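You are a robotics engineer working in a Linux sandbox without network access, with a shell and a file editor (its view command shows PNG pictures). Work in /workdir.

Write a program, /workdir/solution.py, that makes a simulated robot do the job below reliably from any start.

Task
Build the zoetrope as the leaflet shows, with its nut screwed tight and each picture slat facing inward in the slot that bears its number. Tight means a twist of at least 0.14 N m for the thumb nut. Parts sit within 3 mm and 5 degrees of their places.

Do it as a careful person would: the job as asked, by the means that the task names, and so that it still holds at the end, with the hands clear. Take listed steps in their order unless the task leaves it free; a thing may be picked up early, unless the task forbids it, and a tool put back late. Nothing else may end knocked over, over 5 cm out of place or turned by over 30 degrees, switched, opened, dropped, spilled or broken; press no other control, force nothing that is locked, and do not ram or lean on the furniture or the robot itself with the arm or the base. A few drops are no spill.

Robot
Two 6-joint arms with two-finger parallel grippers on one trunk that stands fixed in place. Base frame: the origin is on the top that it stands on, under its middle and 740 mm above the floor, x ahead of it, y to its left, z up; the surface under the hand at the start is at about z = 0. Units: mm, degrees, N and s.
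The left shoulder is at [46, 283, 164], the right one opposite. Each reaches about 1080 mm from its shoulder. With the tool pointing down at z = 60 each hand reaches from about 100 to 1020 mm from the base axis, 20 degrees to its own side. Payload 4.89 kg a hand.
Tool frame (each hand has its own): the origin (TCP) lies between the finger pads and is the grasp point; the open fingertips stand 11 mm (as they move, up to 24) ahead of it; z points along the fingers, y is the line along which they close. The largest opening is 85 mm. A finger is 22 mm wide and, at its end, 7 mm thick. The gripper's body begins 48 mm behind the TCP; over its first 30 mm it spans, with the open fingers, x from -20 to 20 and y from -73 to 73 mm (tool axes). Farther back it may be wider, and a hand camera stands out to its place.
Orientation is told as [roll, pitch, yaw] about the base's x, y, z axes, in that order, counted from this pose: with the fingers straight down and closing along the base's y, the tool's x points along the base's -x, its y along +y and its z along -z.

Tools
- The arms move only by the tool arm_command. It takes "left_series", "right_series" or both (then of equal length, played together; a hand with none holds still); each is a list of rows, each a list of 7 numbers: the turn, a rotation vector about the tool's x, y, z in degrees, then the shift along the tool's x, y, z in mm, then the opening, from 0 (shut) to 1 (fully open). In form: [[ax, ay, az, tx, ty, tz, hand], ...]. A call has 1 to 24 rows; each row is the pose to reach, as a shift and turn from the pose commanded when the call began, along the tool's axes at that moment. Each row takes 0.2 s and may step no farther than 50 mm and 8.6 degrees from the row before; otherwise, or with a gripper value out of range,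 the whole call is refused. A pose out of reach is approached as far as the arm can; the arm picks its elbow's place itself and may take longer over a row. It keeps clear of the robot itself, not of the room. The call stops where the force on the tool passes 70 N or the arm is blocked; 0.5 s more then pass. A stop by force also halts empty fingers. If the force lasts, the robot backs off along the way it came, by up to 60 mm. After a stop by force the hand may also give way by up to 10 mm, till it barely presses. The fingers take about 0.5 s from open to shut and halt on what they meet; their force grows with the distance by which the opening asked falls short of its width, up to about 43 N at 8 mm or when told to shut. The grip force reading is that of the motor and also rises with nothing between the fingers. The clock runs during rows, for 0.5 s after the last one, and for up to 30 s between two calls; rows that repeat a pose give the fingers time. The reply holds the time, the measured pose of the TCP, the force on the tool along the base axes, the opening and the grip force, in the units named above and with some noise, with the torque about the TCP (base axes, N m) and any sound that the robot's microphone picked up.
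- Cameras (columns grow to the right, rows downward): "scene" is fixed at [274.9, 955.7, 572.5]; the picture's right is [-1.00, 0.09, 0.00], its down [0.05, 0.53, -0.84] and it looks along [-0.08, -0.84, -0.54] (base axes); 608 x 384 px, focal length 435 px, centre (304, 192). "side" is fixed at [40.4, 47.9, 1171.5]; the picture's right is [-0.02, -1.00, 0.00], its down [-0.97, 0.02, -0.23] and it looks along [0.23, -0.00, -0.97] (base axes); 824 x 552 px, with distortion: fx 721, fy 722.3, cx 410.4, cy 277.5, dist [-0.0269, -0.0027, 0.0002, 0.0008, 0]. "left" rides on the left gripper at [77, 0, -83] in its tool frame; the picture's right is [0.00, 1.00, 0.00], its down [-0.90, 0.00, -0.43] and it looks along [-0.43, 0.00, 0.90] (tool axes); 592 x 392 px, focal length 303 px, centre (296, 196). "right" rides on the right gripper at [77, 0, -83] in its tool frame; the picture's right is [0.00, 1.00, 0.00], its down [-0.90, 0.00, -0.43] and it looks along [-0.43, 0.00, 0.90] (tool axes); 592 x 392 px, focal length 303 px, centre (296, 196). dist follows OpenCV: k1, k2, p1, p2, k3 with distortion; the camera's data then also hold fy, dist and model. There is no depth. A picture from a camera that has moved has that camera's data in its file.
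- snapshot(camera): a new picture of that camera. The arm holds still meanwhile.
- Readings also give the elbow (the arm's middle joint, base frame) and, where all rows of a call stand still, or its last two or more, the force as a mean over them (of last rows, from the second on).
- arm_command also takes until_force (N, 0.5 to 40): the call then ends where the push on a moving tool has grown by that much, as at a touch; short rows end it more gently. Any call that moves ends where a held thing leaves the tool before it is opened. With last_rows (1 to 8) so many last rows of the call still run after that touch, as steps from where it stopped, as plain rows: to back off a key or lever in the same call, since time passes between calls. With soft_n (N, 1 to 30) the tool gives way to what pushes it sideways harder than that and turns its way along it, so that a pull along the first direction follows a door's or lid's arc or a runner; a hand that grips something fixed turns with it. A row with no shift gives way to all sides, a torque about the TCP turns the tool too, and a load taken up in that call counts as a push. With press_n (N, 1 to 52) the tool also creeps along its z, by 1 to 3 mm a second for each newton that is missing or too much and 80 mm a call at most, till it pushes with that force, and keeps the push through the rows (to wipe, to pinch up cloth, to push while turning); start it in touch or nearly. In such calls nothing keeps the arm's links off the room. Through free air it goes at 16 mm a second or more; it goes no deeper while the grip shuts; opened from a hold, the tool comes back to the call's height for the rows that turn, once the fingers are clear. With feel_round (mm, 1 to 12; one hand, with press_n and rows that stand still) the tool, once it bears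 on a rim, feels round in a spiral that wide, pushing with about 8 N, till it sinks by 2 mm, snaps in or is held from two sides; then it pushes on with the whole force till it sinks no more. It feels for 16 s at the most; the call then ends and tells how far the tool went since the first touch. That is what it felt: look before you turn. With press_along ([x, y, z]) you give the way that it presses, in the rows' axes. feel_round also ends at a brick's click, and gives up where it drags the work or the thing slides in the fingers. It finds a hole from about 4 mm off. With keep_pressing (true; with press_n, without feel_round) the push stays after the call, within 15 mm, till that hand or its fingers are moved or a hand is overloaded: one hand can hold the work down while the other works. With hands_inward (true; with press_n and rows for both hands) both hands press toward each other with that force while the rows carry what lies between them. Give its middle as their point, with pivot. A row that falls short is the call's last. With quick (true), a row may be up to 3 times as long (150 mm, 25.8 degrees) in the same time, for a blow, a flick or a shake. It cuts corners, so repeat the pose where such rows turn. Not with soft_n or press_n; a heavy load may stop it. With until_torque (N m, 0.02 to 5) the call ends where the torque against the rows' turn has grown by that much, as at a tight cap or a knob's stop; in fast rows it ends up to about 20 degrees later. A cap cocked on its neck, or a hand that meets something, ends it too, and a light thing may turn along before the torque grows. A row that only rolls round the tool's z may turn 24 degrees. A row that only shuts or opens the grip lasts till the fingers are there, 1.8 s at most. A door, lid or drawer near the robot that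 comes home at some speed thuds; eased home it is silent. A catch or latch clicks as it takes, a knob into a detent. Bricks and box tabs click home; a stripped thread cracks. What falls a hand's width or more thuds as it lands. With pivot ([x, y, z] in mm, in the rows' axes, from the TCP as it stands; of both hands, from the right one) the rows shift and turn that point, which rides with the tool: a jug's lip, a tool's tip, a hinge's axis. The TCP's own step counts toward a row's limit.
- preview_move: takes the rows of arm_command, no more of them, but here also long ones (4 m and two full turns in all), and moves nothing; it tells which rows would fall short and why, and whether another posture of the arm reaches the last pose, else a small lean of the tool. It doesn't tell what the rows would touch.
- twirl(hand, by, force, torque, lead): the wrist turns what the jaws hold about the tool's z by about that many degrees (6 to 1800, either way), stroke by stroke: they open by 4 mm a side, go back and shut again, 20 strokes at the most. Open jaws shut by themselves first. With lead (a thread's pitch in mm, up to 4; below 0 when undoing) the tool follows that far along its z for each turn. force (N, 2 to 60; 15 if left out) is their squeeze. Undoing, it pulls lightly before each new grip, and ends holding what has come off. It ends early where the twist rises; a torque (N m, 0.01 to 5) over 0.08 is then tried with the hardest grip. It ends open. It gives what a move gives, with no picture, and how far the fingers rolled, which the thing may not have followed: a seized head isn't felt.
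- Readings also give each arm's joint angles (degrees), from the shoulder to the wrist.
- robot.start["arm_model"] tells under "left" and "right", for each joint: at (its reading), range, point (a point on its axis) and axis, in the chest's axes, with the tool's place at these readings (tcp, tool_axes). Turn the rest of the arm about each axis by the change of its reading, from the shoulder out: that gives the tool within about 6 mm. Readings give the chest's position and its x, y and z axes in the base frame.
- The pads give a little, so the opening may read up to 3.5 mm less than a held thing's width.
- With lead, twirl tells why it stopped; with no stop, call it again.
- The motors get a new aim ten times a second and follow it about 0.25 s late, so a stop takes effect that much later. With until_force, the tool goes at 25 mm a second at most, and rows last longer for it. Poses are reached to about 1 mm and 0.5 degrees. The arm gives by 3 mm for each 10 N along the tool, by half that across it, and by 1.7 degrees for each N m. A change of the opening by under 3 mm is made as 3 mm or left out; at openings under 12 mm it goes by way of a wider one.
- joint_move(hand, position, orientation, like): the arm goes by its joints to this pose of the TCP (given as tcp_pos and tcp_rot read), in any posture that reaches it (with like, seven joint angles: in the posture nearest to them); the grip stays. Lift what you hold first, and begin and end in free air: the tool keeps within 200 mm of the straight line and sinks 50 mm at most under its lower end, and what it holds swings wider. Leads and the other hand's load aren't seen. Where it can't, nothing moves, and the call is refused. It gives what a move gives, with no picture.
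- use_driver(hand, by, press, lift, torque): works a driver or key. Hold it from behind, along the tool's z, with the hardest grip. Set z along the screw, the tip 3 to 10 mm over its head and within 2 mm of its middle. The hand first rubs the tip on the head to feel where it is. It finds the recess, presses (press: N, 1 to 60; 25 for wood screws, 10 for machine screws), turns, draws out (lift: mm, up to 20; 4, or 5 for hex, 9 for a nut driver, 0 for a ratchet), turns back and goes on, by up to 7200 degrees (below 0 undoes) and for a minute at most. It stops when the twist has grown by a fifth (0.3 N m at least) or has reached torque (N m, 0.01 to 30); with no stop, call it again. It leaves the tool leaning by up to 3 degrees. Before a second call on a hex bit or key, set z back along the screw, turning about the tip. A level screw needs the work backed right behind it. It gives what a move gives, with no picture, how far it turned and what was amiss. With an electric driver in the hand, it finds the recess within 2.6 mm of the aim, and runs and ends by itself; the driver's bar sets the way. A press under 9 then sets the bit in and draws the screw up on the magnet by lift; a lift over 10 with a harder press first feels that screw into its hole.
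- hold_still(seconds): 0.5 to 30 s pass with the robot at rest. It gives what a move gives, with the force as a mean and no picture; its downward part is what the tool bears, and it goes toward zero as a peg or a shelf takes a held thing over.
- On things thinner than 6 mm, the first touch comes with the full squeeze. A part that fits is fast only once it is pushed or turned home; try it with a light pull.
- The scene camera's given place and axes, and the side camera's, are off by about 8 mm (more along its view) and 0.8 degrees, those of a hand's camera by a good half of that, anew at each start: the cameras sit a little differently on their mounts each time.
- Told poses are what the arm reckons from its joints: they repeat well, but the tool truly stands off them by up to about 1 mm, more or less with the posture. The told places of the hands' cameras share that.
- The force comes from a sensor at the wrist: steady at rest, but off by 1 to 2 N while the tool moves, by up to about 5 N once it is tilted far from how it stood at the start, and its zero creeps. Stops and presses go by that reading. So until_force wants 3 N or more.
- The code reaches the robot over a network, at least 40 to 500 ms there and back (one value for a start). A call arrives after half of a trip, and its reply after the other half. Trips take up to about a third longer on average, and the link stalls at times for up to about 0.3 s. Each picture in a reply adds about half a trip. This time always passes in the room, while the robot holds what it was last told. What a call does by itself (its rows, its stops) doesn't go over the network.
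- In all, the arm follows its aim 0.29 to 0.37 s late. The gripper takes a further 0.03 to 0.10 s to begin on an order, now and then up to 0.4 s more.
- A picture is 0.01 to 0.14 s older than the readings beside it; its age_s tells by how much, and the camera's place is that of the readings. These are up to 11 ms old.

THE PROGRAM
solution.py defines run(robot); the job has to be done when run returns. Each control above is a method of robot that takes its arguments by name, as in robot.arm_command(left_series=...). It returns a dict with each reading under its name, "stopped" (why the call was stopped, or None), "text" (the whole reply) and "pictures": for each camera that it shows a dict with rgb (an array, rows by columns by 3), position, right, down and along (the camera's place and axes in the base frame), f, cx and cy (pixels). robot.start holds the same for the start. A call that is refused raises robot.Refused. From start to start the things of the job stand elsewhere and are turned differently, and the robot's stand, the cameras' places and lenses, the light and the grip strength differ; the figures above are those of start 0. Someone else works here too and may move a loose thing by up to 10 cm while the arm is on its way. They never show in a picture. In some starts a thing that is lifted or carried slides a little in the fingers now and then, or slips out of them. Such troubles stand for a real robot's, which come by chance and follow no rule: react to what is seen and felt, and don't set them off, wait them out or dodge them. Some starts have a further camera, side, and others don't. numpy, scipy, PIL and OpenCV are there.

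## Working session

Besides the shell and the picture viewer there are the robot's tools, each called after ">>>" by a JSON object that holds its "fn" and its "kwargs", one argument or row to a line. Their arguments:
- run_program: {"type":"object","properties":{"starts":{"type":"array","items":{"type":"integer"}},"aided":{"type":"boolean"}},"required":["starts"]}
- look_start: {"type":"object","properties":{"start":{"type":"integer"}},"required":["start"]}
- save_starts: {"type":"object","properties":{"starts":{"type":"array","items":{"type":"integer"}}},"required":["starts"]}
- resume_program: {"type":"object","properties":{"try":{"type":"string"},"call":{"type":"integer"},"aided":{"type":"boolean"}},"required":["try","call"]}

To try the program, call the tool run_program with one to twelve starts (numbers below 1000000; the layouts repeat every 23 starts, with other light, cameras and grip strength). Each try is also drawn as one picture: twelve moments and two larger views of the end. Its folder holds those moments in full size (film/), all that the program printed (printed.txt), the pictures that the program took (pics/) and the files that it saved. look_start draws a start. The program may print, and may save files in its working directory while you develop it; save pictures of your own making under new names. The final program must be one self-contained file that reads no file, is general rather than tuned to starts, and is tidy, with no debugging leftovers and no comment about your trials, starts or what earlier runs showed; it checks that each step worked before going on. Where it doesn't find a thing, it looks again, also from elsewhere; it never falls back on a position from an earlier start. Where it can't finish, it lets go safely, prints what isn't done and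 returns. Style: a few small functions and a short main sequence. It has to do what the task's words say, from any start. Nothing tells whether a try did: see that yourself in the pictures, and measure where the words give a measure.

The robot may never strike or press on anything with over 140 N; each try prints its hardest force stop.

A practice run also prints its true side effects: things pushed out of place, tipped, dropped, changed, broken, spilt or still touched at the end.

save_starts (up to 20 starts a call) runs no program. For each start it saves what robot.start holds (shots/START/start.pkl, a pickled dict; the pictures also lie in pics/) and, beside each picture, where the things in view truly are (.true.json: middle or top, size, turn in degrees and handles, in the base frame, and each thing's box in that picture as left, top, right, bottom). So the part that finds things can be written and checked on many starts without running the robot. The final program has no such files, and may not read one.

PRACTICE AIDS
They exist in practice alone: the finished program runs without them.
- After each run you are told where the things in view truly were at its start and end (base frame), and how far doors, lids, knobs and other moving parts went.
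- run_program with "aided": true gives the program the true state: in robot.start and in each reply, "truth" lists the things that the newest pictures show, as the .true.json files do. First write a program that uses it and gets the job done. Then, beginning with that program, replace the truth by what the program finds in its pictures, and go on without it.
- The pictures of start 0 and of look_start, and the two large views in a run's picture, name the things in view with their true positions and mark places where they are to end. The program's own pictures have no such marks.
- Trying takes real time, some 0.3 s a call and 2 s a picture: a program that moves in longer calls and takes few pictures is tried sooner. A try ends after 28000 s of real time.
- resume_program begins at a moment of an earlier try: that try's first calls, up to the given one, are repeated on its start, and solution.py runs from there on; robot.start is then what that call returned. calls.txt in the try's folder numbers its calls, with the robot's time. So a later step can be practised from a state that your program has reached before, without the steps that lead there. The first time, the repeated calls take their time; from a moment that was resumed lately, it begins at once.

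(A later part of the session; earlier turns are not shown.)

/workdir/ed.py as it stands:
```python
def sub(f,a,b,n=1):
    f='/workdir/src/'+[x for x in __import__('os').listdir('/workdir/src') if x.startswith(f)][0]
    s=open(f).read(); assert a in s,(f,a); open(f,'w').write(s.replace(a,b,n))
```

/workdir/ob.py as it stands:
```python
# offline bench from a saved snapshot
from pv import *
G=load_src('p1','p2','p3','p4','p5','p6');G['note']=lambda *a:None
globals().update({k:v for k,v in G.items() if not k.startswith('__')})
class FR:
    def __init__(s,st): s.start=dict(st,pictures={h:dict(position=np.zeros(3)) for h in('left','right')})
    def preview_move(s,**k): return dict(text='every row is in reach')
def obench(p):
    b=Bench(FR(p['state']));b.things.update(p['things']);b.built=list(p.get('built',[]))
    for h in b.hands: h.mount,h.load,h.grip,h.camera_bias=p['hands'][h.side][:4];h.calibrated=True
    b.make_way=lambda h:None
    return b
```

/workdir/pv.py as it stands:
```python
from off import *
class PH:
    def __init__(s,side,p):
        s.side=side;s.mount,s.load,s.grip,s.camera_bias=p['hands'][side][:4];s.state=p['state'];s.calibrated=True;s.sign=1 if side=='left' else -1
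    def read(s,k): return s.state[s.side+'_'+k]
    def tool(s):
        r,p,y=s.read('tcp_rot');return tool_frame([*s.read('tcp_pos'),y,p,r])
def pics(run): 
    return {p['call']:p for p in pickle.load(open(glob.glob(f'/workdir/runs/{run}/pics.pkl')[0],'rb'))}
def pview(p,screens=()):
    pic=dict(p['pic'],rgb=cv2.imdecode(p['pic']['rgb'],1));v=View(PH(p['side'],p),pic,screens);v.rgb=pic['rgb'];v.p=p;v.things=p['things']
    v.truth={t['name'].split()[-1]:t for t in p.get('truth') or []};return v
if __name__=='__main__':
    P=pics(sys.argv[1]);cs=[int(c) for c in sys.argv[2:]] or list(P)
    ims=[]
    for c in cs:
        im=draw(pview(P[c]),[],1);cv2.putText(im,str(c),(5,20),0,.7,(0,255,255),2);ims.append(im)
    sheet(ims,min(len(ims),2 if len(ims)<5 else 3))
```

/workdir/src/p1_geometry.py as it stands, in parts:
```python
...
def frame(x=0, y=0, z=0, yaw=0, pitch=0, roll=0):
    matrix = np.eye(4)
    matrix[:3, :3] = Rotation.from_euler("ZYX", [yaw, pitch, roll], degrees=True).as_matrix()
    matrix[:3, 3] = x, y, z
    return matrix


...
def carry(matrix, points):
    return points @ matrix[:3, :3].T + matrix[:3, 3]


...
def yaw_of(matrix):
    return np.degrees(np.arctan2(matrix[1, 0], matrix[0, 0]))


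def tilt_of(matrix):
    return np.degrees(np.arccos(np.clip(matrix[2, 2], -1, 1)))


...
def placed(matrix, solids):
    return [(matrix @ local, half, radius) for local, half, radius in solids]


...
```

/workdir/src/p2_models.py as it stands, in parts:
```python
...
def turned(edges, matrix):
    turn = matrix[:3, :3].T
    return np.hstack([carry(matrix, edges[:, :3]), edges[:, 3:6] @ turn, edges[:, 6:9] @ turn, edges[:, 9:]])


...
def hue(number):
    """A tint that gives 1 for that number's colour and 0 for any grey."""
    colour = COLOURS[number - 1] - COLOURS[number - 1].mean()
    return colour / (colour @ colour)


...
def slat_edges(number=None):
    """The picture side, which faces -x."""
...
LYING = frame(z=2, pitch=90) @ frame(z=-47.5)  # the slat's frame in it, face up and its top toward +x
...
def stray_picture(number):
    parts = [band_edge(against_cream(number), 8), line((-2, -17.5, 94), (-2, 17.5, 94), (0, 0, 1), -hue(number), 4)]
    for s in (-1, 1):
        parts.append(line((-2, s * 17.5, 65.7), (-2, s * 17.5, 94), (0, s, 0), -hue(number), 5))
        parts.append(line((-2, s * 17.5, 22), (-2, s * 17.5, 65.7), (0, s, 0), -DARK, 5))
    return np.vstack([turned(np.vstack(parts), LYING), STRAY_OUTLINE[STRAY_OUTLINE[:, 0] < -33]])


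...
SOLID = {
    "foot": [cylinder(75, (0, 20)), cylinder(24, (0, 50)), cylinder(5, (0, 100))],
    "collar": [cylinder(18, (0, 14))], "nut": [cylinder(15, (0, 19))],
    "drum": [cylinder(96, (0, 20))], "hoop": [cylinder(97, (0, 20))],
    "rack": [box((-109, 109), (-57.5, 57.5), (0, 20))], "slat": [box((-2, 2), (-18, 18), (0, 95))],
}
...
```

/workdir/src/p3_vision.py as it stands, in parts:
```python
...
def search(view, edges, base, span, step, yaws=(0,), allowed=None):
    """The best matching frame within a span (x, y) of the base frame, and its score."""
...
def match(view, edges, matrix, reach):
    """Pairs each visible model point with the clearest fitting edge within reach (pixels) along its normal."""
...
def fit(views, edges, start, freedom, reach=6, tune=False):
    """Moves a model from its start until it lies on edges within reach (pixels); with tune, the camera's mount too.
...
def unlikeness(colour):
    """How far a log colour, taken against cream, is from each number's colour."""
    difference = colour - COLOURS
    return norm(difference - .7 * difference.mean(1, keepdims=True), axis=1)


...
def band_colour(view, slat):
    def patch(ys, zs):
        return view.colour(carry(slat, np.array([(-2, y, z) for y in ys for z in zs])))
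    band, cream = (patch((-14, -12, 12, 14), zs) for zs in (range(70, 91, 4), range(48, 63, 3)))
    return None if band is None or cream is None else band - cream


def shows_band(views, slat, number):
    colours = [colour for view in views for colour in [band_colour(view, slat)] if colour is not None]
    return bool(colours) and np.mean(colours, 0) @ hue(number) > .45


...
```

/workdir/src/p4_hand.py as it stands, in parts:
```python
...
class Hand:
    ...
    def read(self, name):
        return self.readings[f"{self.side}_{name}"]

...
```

View /workdir/v/a.png

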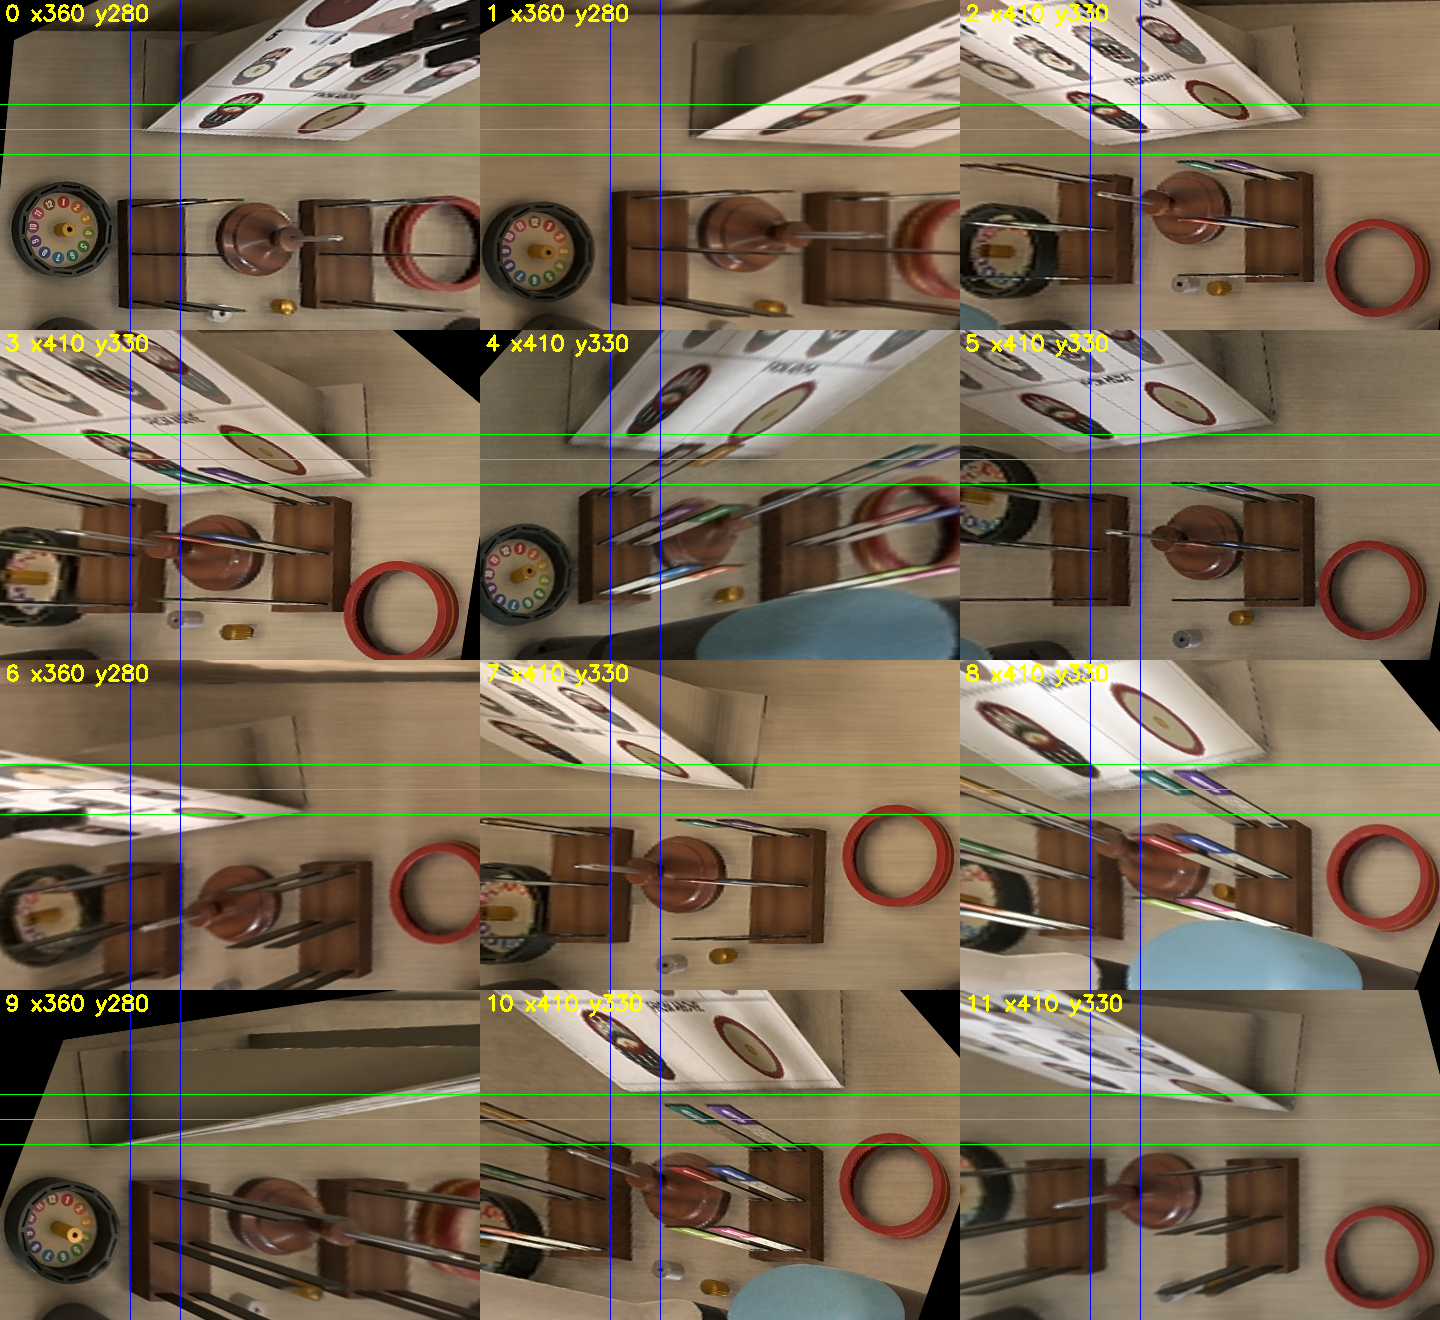

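```bash
cd /workdir; export OMP_NUM_THREADS=1; rm -rf src_v35; cp -r src src_v35; python3 - <<'E'
from ed import sub
sub('p3','''def fit_stray(views''','''def see_tipped(view, number, slat):
    """The frame of a slat near that one which has left its slot but still stands on an edge, and how sure that is."""
    edges, middle = turned(slat_edges(number), frame(z=-47.5)), carry(slat, np.array([0, 0, 47.5]))
    starts = [(*search(view, turned(edges[::2], frame(roll=roll)), frame(*middle[:2], height, yaw_of(slat)),
                       (39, 120), 3, (-12, 0, 12)), roll) for roll in range(-120, 121, 10) for height in (25, 45, 65)]
    fits = [fit([view], edges, start @ frame(roll=roll), np.full(6, 20), 10)
            for _, start, roll in sorted(starts, key=lambda start: -start[0])[:6]]
    found, support = max(fits, key=lambda found: found[1])
    found = found @ frame(z=-47.5)
    colour = band_colour(view, found)
    return found, support * (abs(found[2, 0]) < .35 and colour is not None and unlikeness(colour).argmin() + 1 == number)


def fit_stray(views''')
E
cat > tp.py <<'E'
from ob import *
import re,sys
from multiprocessing import Pool
def job(a):
    run,call,n=a;P=pics(run)
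    if call not in P: return None
    v=pview(P[call]);t=time.time();f,s=see_tipped(v,n,v.things[n]);t=time.time()-t
    mid=carry(f,np.array([0,0,47.5]))
    tr=[(x['centre'],x['tilt']) for x in v.p['truth'] or [] if 'slat' in x['name'] and x['centre'][2]<110 and (abs(x['centre'][2]-53)>1.5 or x['tilt']>5)]
    return f"{run} #{call} n{n} sup {s:.2f} mid {mid.round(1)} tilt {tilt_of(f):.1f} nz {f[2,0]:.2f} t{t:.0f} TRUE {tr}"
jobs=[]
for r in sorted(glob.glob('runs/035*')+glob.glob('runs/028*')):
    L=open(r+'/log.txt').read().split('\n');seen=set()
    for l in L:
        m=re.match(r'\d+ #(\d+) measure (\d+) .* support (\S+)',l)
        if m and float(m[3])<=.4 and m[2] not in seen: seen.add(m[2]);jobs.append((r.split('/')[1],int(m[1]),int(m[2])))
jobs.append(('035_start122',251,7))
with Pool(4) as p:
    for r in p.map(job,jobs): print(r)
E
nproc; python3 tp.py
```

```text
1
028_start100 #269 n3 sup 0.00 mid [438.4 213.9  74.6] tilt 6.6 nz 0.05 t8 TRUE [([366.0, 264.0, 21.0], 90)]
028_start102 #398 n9 sup 0.00 mid [ 413.3 -151.1   26.4] tilt 96.4 nz -0.12 t7 TRUE [([386.0, -150.0, 17.0], 105)]
028_start97 #316 n5 sup 0.00 mid [308.6 278.4  74. ] tilt 12.4 nz -0.12 t7 TRUE [([333.0, 287.0, 21.0], 90)]
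035_start115 #232 n12 sup 0.67 mid [360.2 342.1  19.3] tilt 111.2 nz 0.00 t7 TRUE [([356.0, 336.0, 30.0], 105)]
035_start116 #210 n11 sup 0.00 mid [168.7 -96.6  54.9] tilt 1.2 nz 0.01 t7 TRUE [([222.0, -209.0, 2.0], 90)]
035_start116 #311 n12 sup 0.00 mid [397.4 287.9  44.4] tilt 85.2 nz 0.00 t7 TRUE [([434.0, 284.0, 2.0], 90)]
035_start117 #276 n1 sup 0.00 mid [ 314.2 -109.6   53.3] tilt 0.4 nz -0.00 t7 TRUE [([259.0, 11.0, 2.0], 90)]
035_start117 #388 n2 sup 0.00 mid [219.2 330.   51.6] tilt 0.5 nz -0.01 t7 TRUE [([148.0, 223.0, 2.0], 90)]
035_start118 #176 n10 sup 0.00 mid [315.1 265.3  52.8] tilt 1.4 nz 0.02 t8 TRUE [([370.0, 312.0, 21.0], 90)]
035_start119 #180 n10 sup 0.00 mid [314.  266.8  55.4] tilt 1.7 nz 0.03 t8 TRUE [([360.0, 326.0, 21.0], 90)]
035_start120 #196 n11 sup 0.00 mid [220.3 -45.8  51.9] tilt 1.1 nz -0.01 t8 TRUE [([199.0, -141.0, 22.0], 89)]
035_start120 #274 n1 sup 0.00 mid [ 312.5 -109.9   52.1] tilt 3.1 nz 0.05 t8 TRUE [([316.0, -70.0, 51.0], 44)]
035_start121 #211 n10 sup 0.55 mid [282.3 249.9  14.9] tilt 32.8 nz -0.04 t7 TRUE [([263.0, 256.0, 51.0], 43)]
035_start122 #251 n2 sup 0.00 mid [224.  386.2  24.7] tilt 109.3 nz -0.03 t7 TRUE [([220.0, 307.0, 37.0], 90), ([222.0, 381.0, 31.0], 106)]
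035_start123 #206 n11 sup 0.00 mid [219.9 -45.6  50.1] tilt 0.9 nz -0.01 t8 TRUE [([246.0, -164.0, 14.0], 104)]
035_start124 #329 n4 sup 0.00 mid [207.1 -46.7  45.5] tilt 45.2 nz -0.14 t8 TRUE [([104.0, -94.0, 2.0], 90)]
035_start124 #431 n7 sup 0.00 mid [171.2 297.2  68.5] tilt 33.7 nz -0.14 t4 TRUE [([197.0, 318.0, 17.0], 108)]
035_start125 #219 n12 sup 0.00 mid [459.5 336.5  49.7] tilt 16.2 nz 0.27 t3 TRUE [([484.0, 333.0, 2.0], 90)]
035_start126 #249 n12 sup 0.52 mid [412.3 265.3  44.7] tilt 84.4 nz -0.13 t4 TRUE [([358.0, 328.0, 21.0], 90)]
035_start122 #251 n7 sup 0.00 mid [220.3 308.   35.2] tilt 89.6 nz -0.02 t3 TRUE [([220.0, 307.0, 37.0], 90), ([222.0, 381.0, 31.0], 106)]
```

```bash
cd /workdir; export OMP_NUM_THREADS=1; python3 - <<'E'
import re
s=open('src/p3_vision.py').read()
a=s.index('def see_tipped');b=s.index('def fit_stray')
s=s[:a]+'''def see_tipped(views, number, slat):
    """The frame of a slat near that one which has left its slot but still stands on an edge, and how sure that is."""
    middle = frame(z=47.5)
    edges = turned(stray_picture(number), inv(LYING @ middle))
    starts = [(*search(view, turned(edges, frame(roll=roll)), frame(*(slat @ middle)[:2, 3], height, yaw_of(slat)),
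                       (39, 120), 3, (-10, 0, 10)), roll)
              for view in views for roll in range(-120, 121, 10) for height in (25, 40, 55)]
    fits = [fit(views, edges, start @ frame(roll=roll), np.full(6, 20), 10)
            for _, start, roll in sorted(starts, key=lambda start: -start[0])[:12]]
    found, support = max(fits, key=lambda found: found[1])
    found = found @ inv(middle)
    return found, support * (abs(found[2, 0]) < .35 and shows_band(views, found, number))


'''+s[b:]
open('src/p3_vision.py','w').write(s)
s=open('tp.py').read()
s=s.replace("v=pview(P[call]);t=time.time();f,s=see_tipped(v,n,v.things[n])","v=pview(P[call]);o=[c for c in P if c>call+2 and P[c]['side']==P[call]['side'] and abs(P[c]['state'][P[c]['side']+'_tcp_rot'][2])<50 and P[c]['state'][P[c]['side']+'_tcp_pos'][2]<240][:1];t=time.time();f,s=see_tipped([v]+[pview(P[c]) for c in o],n,v.things[n])").replace("{run} #{call}","{run} #{call} {o}").replace("with Pool(4) as p:\n    for r in p.map(job,jobs): print(r)","for j in jobs: print(job(j))")
open('tp.py','w').write(s)
E
python3 tp.py
```

```text
028_start100 #269 [276] n3 sup 0.00 mid [406.9 232.5  35.7] tilt 99.5 nz -0.23 t9 TRUE [([366.0, 264.0, 21.0], 90)]
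028_start102 #398 [405] n9 sup 0.00 mid [ 400.  -148.8   59.4] tilt 97.0 nz 0.10 t10 TRUE [([386.0, -150.0, 17.0], 105)]
028_start97 #316 [323] n5 sup 0.57 mid [346.6 288.6  22.9] tilt 81.1 nz 0.22 t10 TRUE [([333.0, 287.0, 21.0], 90)]
035_start115 #232 [241] n12 sup 0.73 mid [360.9 215.4  53.7] tilt 4.4 nz 0.06 t9 TRUE [([356.0, 336.0, 30.0], 105)]
035_start116 #210 [219] n11 sup 0.00 mid [169.8 -95.7  56.5] tilt 7.2 nz 0.10 t9 TRUE [([222.0, -209.0, 2.0], 90)]
035_start116 #311 [320] n12 sup 0.74 mid [360.4 215.2  53.6] tilt 4.4 nz 0.06 t10 TRUE [([434.0, 284.0, 2.0], 90)]
035_start117 #276 [285] n1 sup 0.00 mid [ 333.6 -126.5   19.4] tilt 11.0 nz 0.06 t9 TRUE [([259.0, 11.0, 2.0], 90)]
035_start117 #388 [397] n2 sup 0.28 mid [253.2 346.5  23.4] tilt 77.0 nz -0.18 t9 TRUE [([148.0, 223.0, 2.0], 90)]
035_start118 #176 [185] n10 sup 0.00 mid [337.7 253.9  11.1] tilt 2.7 nz 0.04 t10 TRUE [([370.0, 312.0, 21.0], 90)]
035_start119 #180 [189] n10 sup 0.00 mid [362.2 325.9  32.1] tilt 21.0 nz -0.36 t9 TRUE [([360.0, 326.0, 21.0], 90)]
035_start120 #196 [205] n11 sup 0.00 mid [220.6 -45.4  55.7] tilt 7.5 nz 0.11 t9 TRUE [([199.0, -141.0, 22.0], 89)]
035_start120 #274 [283] n1 sup 0.00 mid [316.6 -70.8  50.6] tilt 42.2 nz -0.05 t9 TRUE [([316.0, -70.0, 51.0], 44)]
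035_start121 #211 [220] n10 sup 0.76 mid [264.6 255.1  49.9] tilt 41.8 nz 0.00 t8 TRUE [([263.0, 256.0, 51.0], 43)]
035_start122 #251 [260] n2 sup 0.73 mid [218.7 306.8  38.6] tilt 89.9 nz -0.04 t9 TRUE [([220.0, 307.0, 37.0], 90), ([222.0, 381.0, 31.0], 106)]
035_start123 #206 [215] n11 sup 0.43 mid [ 235.5 -163.6   12.8] tilt 71.5 nz -0.04 t9 TRUE [([246.0, -164.0, 14.0], 104)]
035_start124 #329 [338] n4 sup 0.00 mid [ 179.9 -152.9   62.3] tilt 14.8 nz -0.19 t10 TRUE [([104.0, -94.0, 2.0], 90)]
035_start124 #431 [440] n7 sup 0.00 mid [211.8 317.8   8.7] tilt 63.4 nz -0.03 t9 TRUE [([197.0, 318.0, 17.0], 108)]
035_start125 #219 [228] n12 sup 0.76 mid [411.3 265.1  52.7] tilt 4.6 nz 0.06 t10 TRUE [([484.0, 333.0, 2.0], 90)]
035_start126 #249 [258] n12 sup 0.70 mid [409.6 267.2  53.9] tilt 0.2 nz 0.00 t9 TRUE [([358.0, 328.0, 21.0], 90)]
035_start122 #251 [260] n7 sup 0.81 mid [222.2 382.1  29.5] tilt 105.3 nz -0.03 t9 TRUE [([220.0, 307.0, 37.0], 90), ([222.0, 381.0, 31.0], 106)]
```

```bash
cd /workdir; export OMP_NUM_THREADS=1; python3 - <<'E'
s=open('tp.py').read()
s=s.replace("f,s=see_tipped([v]+[pview(P[c]) for c in o],n,v.things[n])","scr=[placed(m,SOLID['slat'])[0] for k,m in v.things.items() if isinstance(k,int) and k!=n];vs=[pview(P[c],scr) for c in [call]+o];f,s=see_tipped(vs,n,v.things[n]);cs=[band_colour(w,f) for w in vs]").replace("t{t:.0f}","{[None if c is None else round(c@hue(n),2) for c in cs]}")
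open('tp.py','w').write(s)
E
python3 tp.py | sed 's/np.float64//g' | cut -c5-170
```

```text
start100 #269 [276] n3 sup 0.00 mid [406.9 232.5  35.7] tilt 99.5 nz -0.23 [None, None] TRUE [([366.0, 264.0, 21.0], 90)]
start102 #398 [405] n9 sup 0.00 mid [ 400.  -148.8   59.4] tilt 97.0 nz 0.10 [(-0.38), (-0.31)] TRUE [([386.0, -150.0, 17.0], 105)]
start97 #316 [323] n5 sup 0.57 mid [346.6 288.6  22.9] tilt 81.1 nz 0.22 [(0.8), (0.81)] TRUE [([333.0, 287.0, 21.0], 90)]
start115 #232 [241] n12 sup 0.69 mid [356.1 337.2  28.8] tilt 106.8 nz 0.01 [(0.96), (0.52)] TRUE [([356.0, 336.0, 30.0], 105)]
start116 #210 [219] n11 sup 0.00 mid [ 207.6 -196.4   48.1] tilt 19.8 nz -0.22 [None, (0.38)] TRUE [([222.0, -209.0, 2.0], 90)]
start116 #311 [320] n12 sup 0.00 mid [377.7 246.4  37. ] tilt 94.6 nz -0.10 [None, None] TRUE [([434.0, 284.0, 2.0], 90)]
start117 #276 [285] n1 sup 0.00 mid [ 311.1 -151.5   40. ] tilt 100.9 nz -0.10 [None, None] TRUE [([259.0, 11.0, 2.0], 90)]
start117 #388 [397] n2 sup 0.00 mid [224.5 298.5  28.5] tilt 94.4 nz 0.20 [None, None] TRUE [([148.0, 223.0, 2.0], 90)]
start118 #176 [185] n10 sup 0.00 mid [354.1 318.4  33. ] tilt 23.5 nz -0.33 [None, (-0.02)] TRUE [([370.0, 312.0, 21.0], 90)]
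start119 #180 [189] n10 sup 0.00 mid [320.7 293.5  33.4] tilt 103.7 nz -0.12 [None, None] TRUE [([360.0, 326.0, 21.0], 90)]
start120 #196 [205] n11 sup 0.00 mid [272.2  32.6   0.3] tilt 38.7 nz 0.33 [(0.24), (0.28)] TRUE [([199.0, -141.0, 22.0], 89)]
start120 #274 [283] n1 sup 0.00 mid [316.7 -70.8  50.4] tilt 41.9 nz -0.04 [None, None] TRUE [([316.0, -70.0, 51.0], 44)]
start121 #211 [220] n10 sup 0.00 mid [264.7 255.2  49.2] tilt 42.9 nz -0.01 [None, None] TRUE [([263.0, 256.0, 51.0], 43)]
start122 #251 [260] n2 sup 0.00 mid [222.6 378.4  30.5] tilt 80.6 nz -0.04 [None, None] TRUE [([220.0, 307.0, 37.0], 90), ([222.0, 381.0, 31.0], 106)]
start123 #206 [215] n11 sup 0.43 mid [ 235.5 -163.6   12.8] tilt 71.5 nz -0.04 [(0.78), (0.86)] TRUE [([246.0, -164.0, 14.0], 104)]
start124 #329 [338] n4 sup 0.00 mid [ 181.6 -154.4   62.3] tilt 15.5 nz -0.23 [(-0.2), (-0.02)] TRUE [([104.0, -94.0, 2.0], 90)]
start124 #431 [440] n7 sup 0.00 mid [211.8 317.8   8.7] tilt 63.4 nz -0.03 [(0.09), (0.71)] TRUE [([197.0, 318.0, 17.0], 108)]
start125 #219 [228] n12 sup 0.00 mid [427.6 300.2  34.1] tilt 92.4 nz 0.06 [None, None] TRUE [([484.0, 333.0, 2.0], 90)]
start126 #249 [258] n12 sup 0.00 mid [406.6 300.8  29.8] tilt 83.1 nz 0.22 [None, None] TRUE [([358.0, 328.0, 21.0], 90)]
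start122 #251 [260] n7 sup 0.81 mid [222.2 382.1  29.5] tilt 105.3 nz -0.03 [(0.95), (0.74)] TRUE [([220.0, 307.0, 37.0], 90), ([222.0, 381.0, 31.0], 106)]
```

```bash
cd /workdir; export OMP_NUM_THREADS=1; python3 pv.py 035_start121 211 220; cp v/a.png v/b.png;  python3 pv.py 035_start120 274 283; python3 -c "
import cv2,numpy as np;cv2.imwrite('v/a.png',np.vstack([cv2.imread('v/b.png'),cv2.imread('v/a.png')]))"
```

```text
(no output)
```

View /workdir/v/a.png

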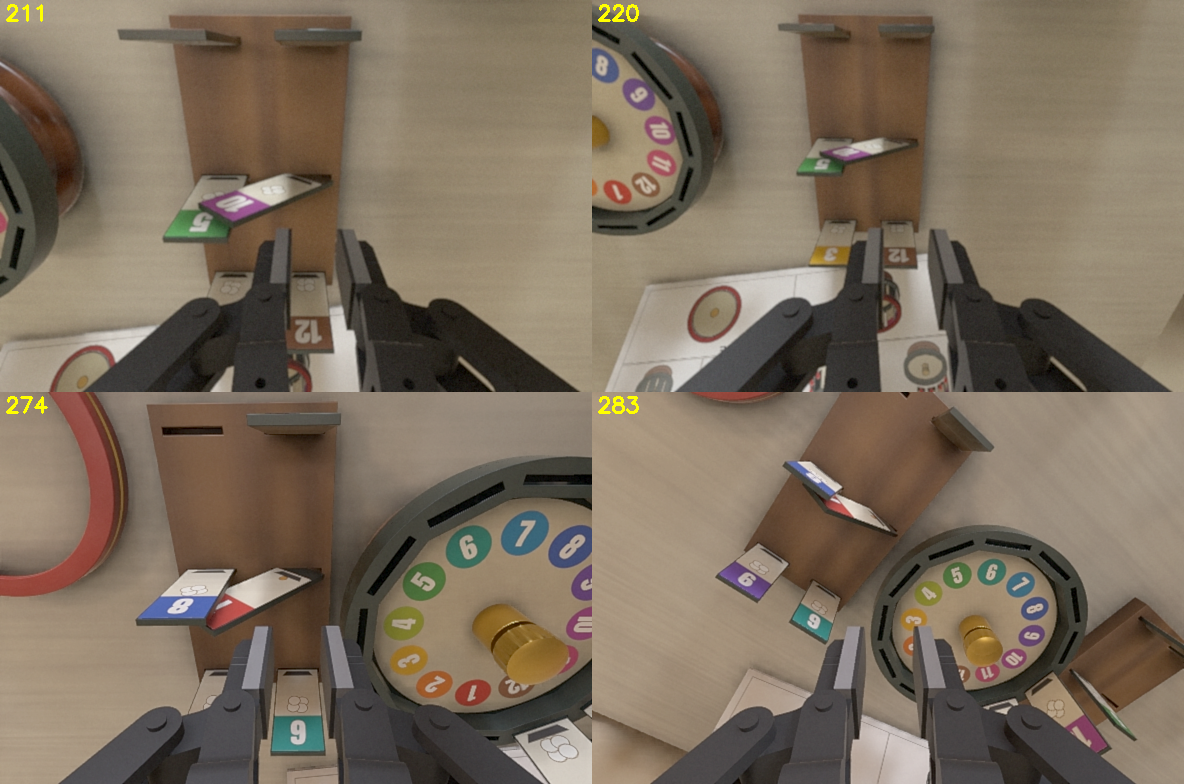

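```bash
cd /workdir; export OMP_NUM_THREADS=1; python3 - <<'E'
from ed import sub
sub('p3','''for roll in range(-120, 121, 10) for height''','''for roll in (*range(-120, -20, 10), *range(30, 121, 10)) for height''')
sub('p3','''    found, support = max(fits, key=lambda found: found[1])
    found = found @ inv(middle)
    return found, support * (abs(found[2, 0]) < .35 and shows_band(views, found, number))
''','''    return max([(found @ inv(middle), support * (abs(found[2, 0]) < .2 and tilt_of(found) > 20)) for found, support in fits],
               key=lambda found: found[1])
''')
s=open('tp.py').read().replace("pview(P[c],scr)","pview(P[c])")
open('tp.py','w').write(s)
E
python3 tp.py | sed 's/np.float64//g' | cut -c5-150
```

```text
start100 #269 [276] n3 sup 0.36 mid [391.5 150.4  -6. ] tilt 108.5 nz -0.07 [(-0.09), (-0.08)] TRUE [([366.0, 264.0, 21.0], 90)]
start102 #398 [405] n9 sup 0.49 mid [ 400.  -148.8   59.4] tilt 97.0 nz 0.10 [(-0.38), (-0.31)] TRUE [([386.0, -150.0, 17.0], 105)]
start97 #316 [323] n5 sup 0.53 mid [323.8 287.3  22.5] tilt 81.7 nz 0.11 [(0.79), (0.87)] TRUE [([333.0, 287.0, 21.0], 90)]
start115 #232 [241] n12 sup 0.69 mid [356.1 337.2  28.8] tilt 106.8 nz 0.01 [(0.96), (0.52)] TRUE [([356.0, 336.0, 30.0], 105)]
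start116 #210 [219] n11 sup 0.30 mid [ 186.8 -239.3   31. ] tilt 51.0 nz -0.06 [(0.63), (0.61)] TRUE [([222.0, -209.0, 2.0], 90)]
start116 #311 [320] n12 sup 0.33 mid [366.3 248.7  67.3] tilt 90.7 nz 0.04 [(1.82), (0.77)] TRUE [([434.0, 284.0, 2.0], 90)]
start117 #276 [285] n1 sup 0.27 mid [ 349.3 -126.2   23.2] tilt 76.2 nz -0.17 [(0.91), (0.06)] TRUE [([259.0, 11.0, 2.0], 90)]
start117 #388 [397] n2 sup 0.28 mid [253.2 346.5  23.4] tilt 77.0 nz -0.18 [(1.36), (0.48)] TRUE [([148.0, 223.0, 2.0], 90)]
start118 #176 [185] n10 sup 0.37 mid [340.7 321.5  42.5] tilt 89.9 nz -0.04 [None, (-0.07)] TRUE [([370.0, 312.0, 21.0], 90)]
start119 #180 [189] n10 sup 0.35 mid [315.4 264.9  48.6] tilt 97.4 nz -0.11 [(0.03), (0.05)] TRUE [([360.0, 326.0, 21.0], 90)]
start120 #196 [205] n11 sup 0.30 mid [221.3 -39.8  39.1] tilt 147.7 nz -0.08 [(0.29), (0.27)] TRUE [([199.0, -141.0, 22.0], 89)]
start120 #274 [283] n1 sup 0.61 mid [316.6 -70.8  50.6] tilt 42.2 nz -0.05 [(0.62), (0.27)] TRUE [([316.0, -70.0, 51.0], 44)]
start121 #211 [220] n10 sup 0.76 mid [264.6 255.1  49.9] tilt 41.8 nz 0.00 [(0.78), (0.6)] TRUE [([263.0, 256.0, 51.0], 43)]
start122 #251 [260] n2 sup 0.73 mid [218.7 306.8  38.6] tilt 89.9 nz -0.04 [(0.96), (0.78)] TRUE [([220.0, 307.0, 37.0], 90), ([222.0, 381.0, 31.0
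start123 #206 [215] n11 sup 0.43 mid [ 235.5 -163.6   12.8] tilt 71.5 nz -0.04 [(0.78), (0.86)] TRUE [([246.0, -164.0, 14.0], 104)]
start124 #329 [338] n4 sup 0.19 mid [ 149.4 -137.9   49.1] tilt 121.0 nz -0.03 [(-0.05), (0.14)] TRUE [([104.0, -94.0, 2.0], 90)]
start124 #431 [440] n7 sup 0.37 mid [211.8 317.8   8.7] tilt 63.4 nz -0.03 [(0.09), (0.71)] TRUE [([197.0, 318.0, 17.0], 108)]
start125 #219 [228] n12 sup 0.38 mid [424.2 295.5  54.2] tilt 91.6 nz -0.04 [(1.63), (0.51)] TRUE [([484.0, 333.0, 2.0], 90)]
start126 #249 [258] n12 sup 0.41 mid [425.6 296.4  39.4] tilt 90.6 nz -0.00 [(-0.21), (1.24)] TRUE [([358.0, 328.0, 21.0], 90)]
start122 #251 [260] n7 sup 0.81 mid [222.2 382.1  29.5] tilt 105.3 nz -0.03 [(0.95), (0.74)] TRUE [([220.0, 307.0, 37.0], 90), ([222.0, 381.0, 31.
```

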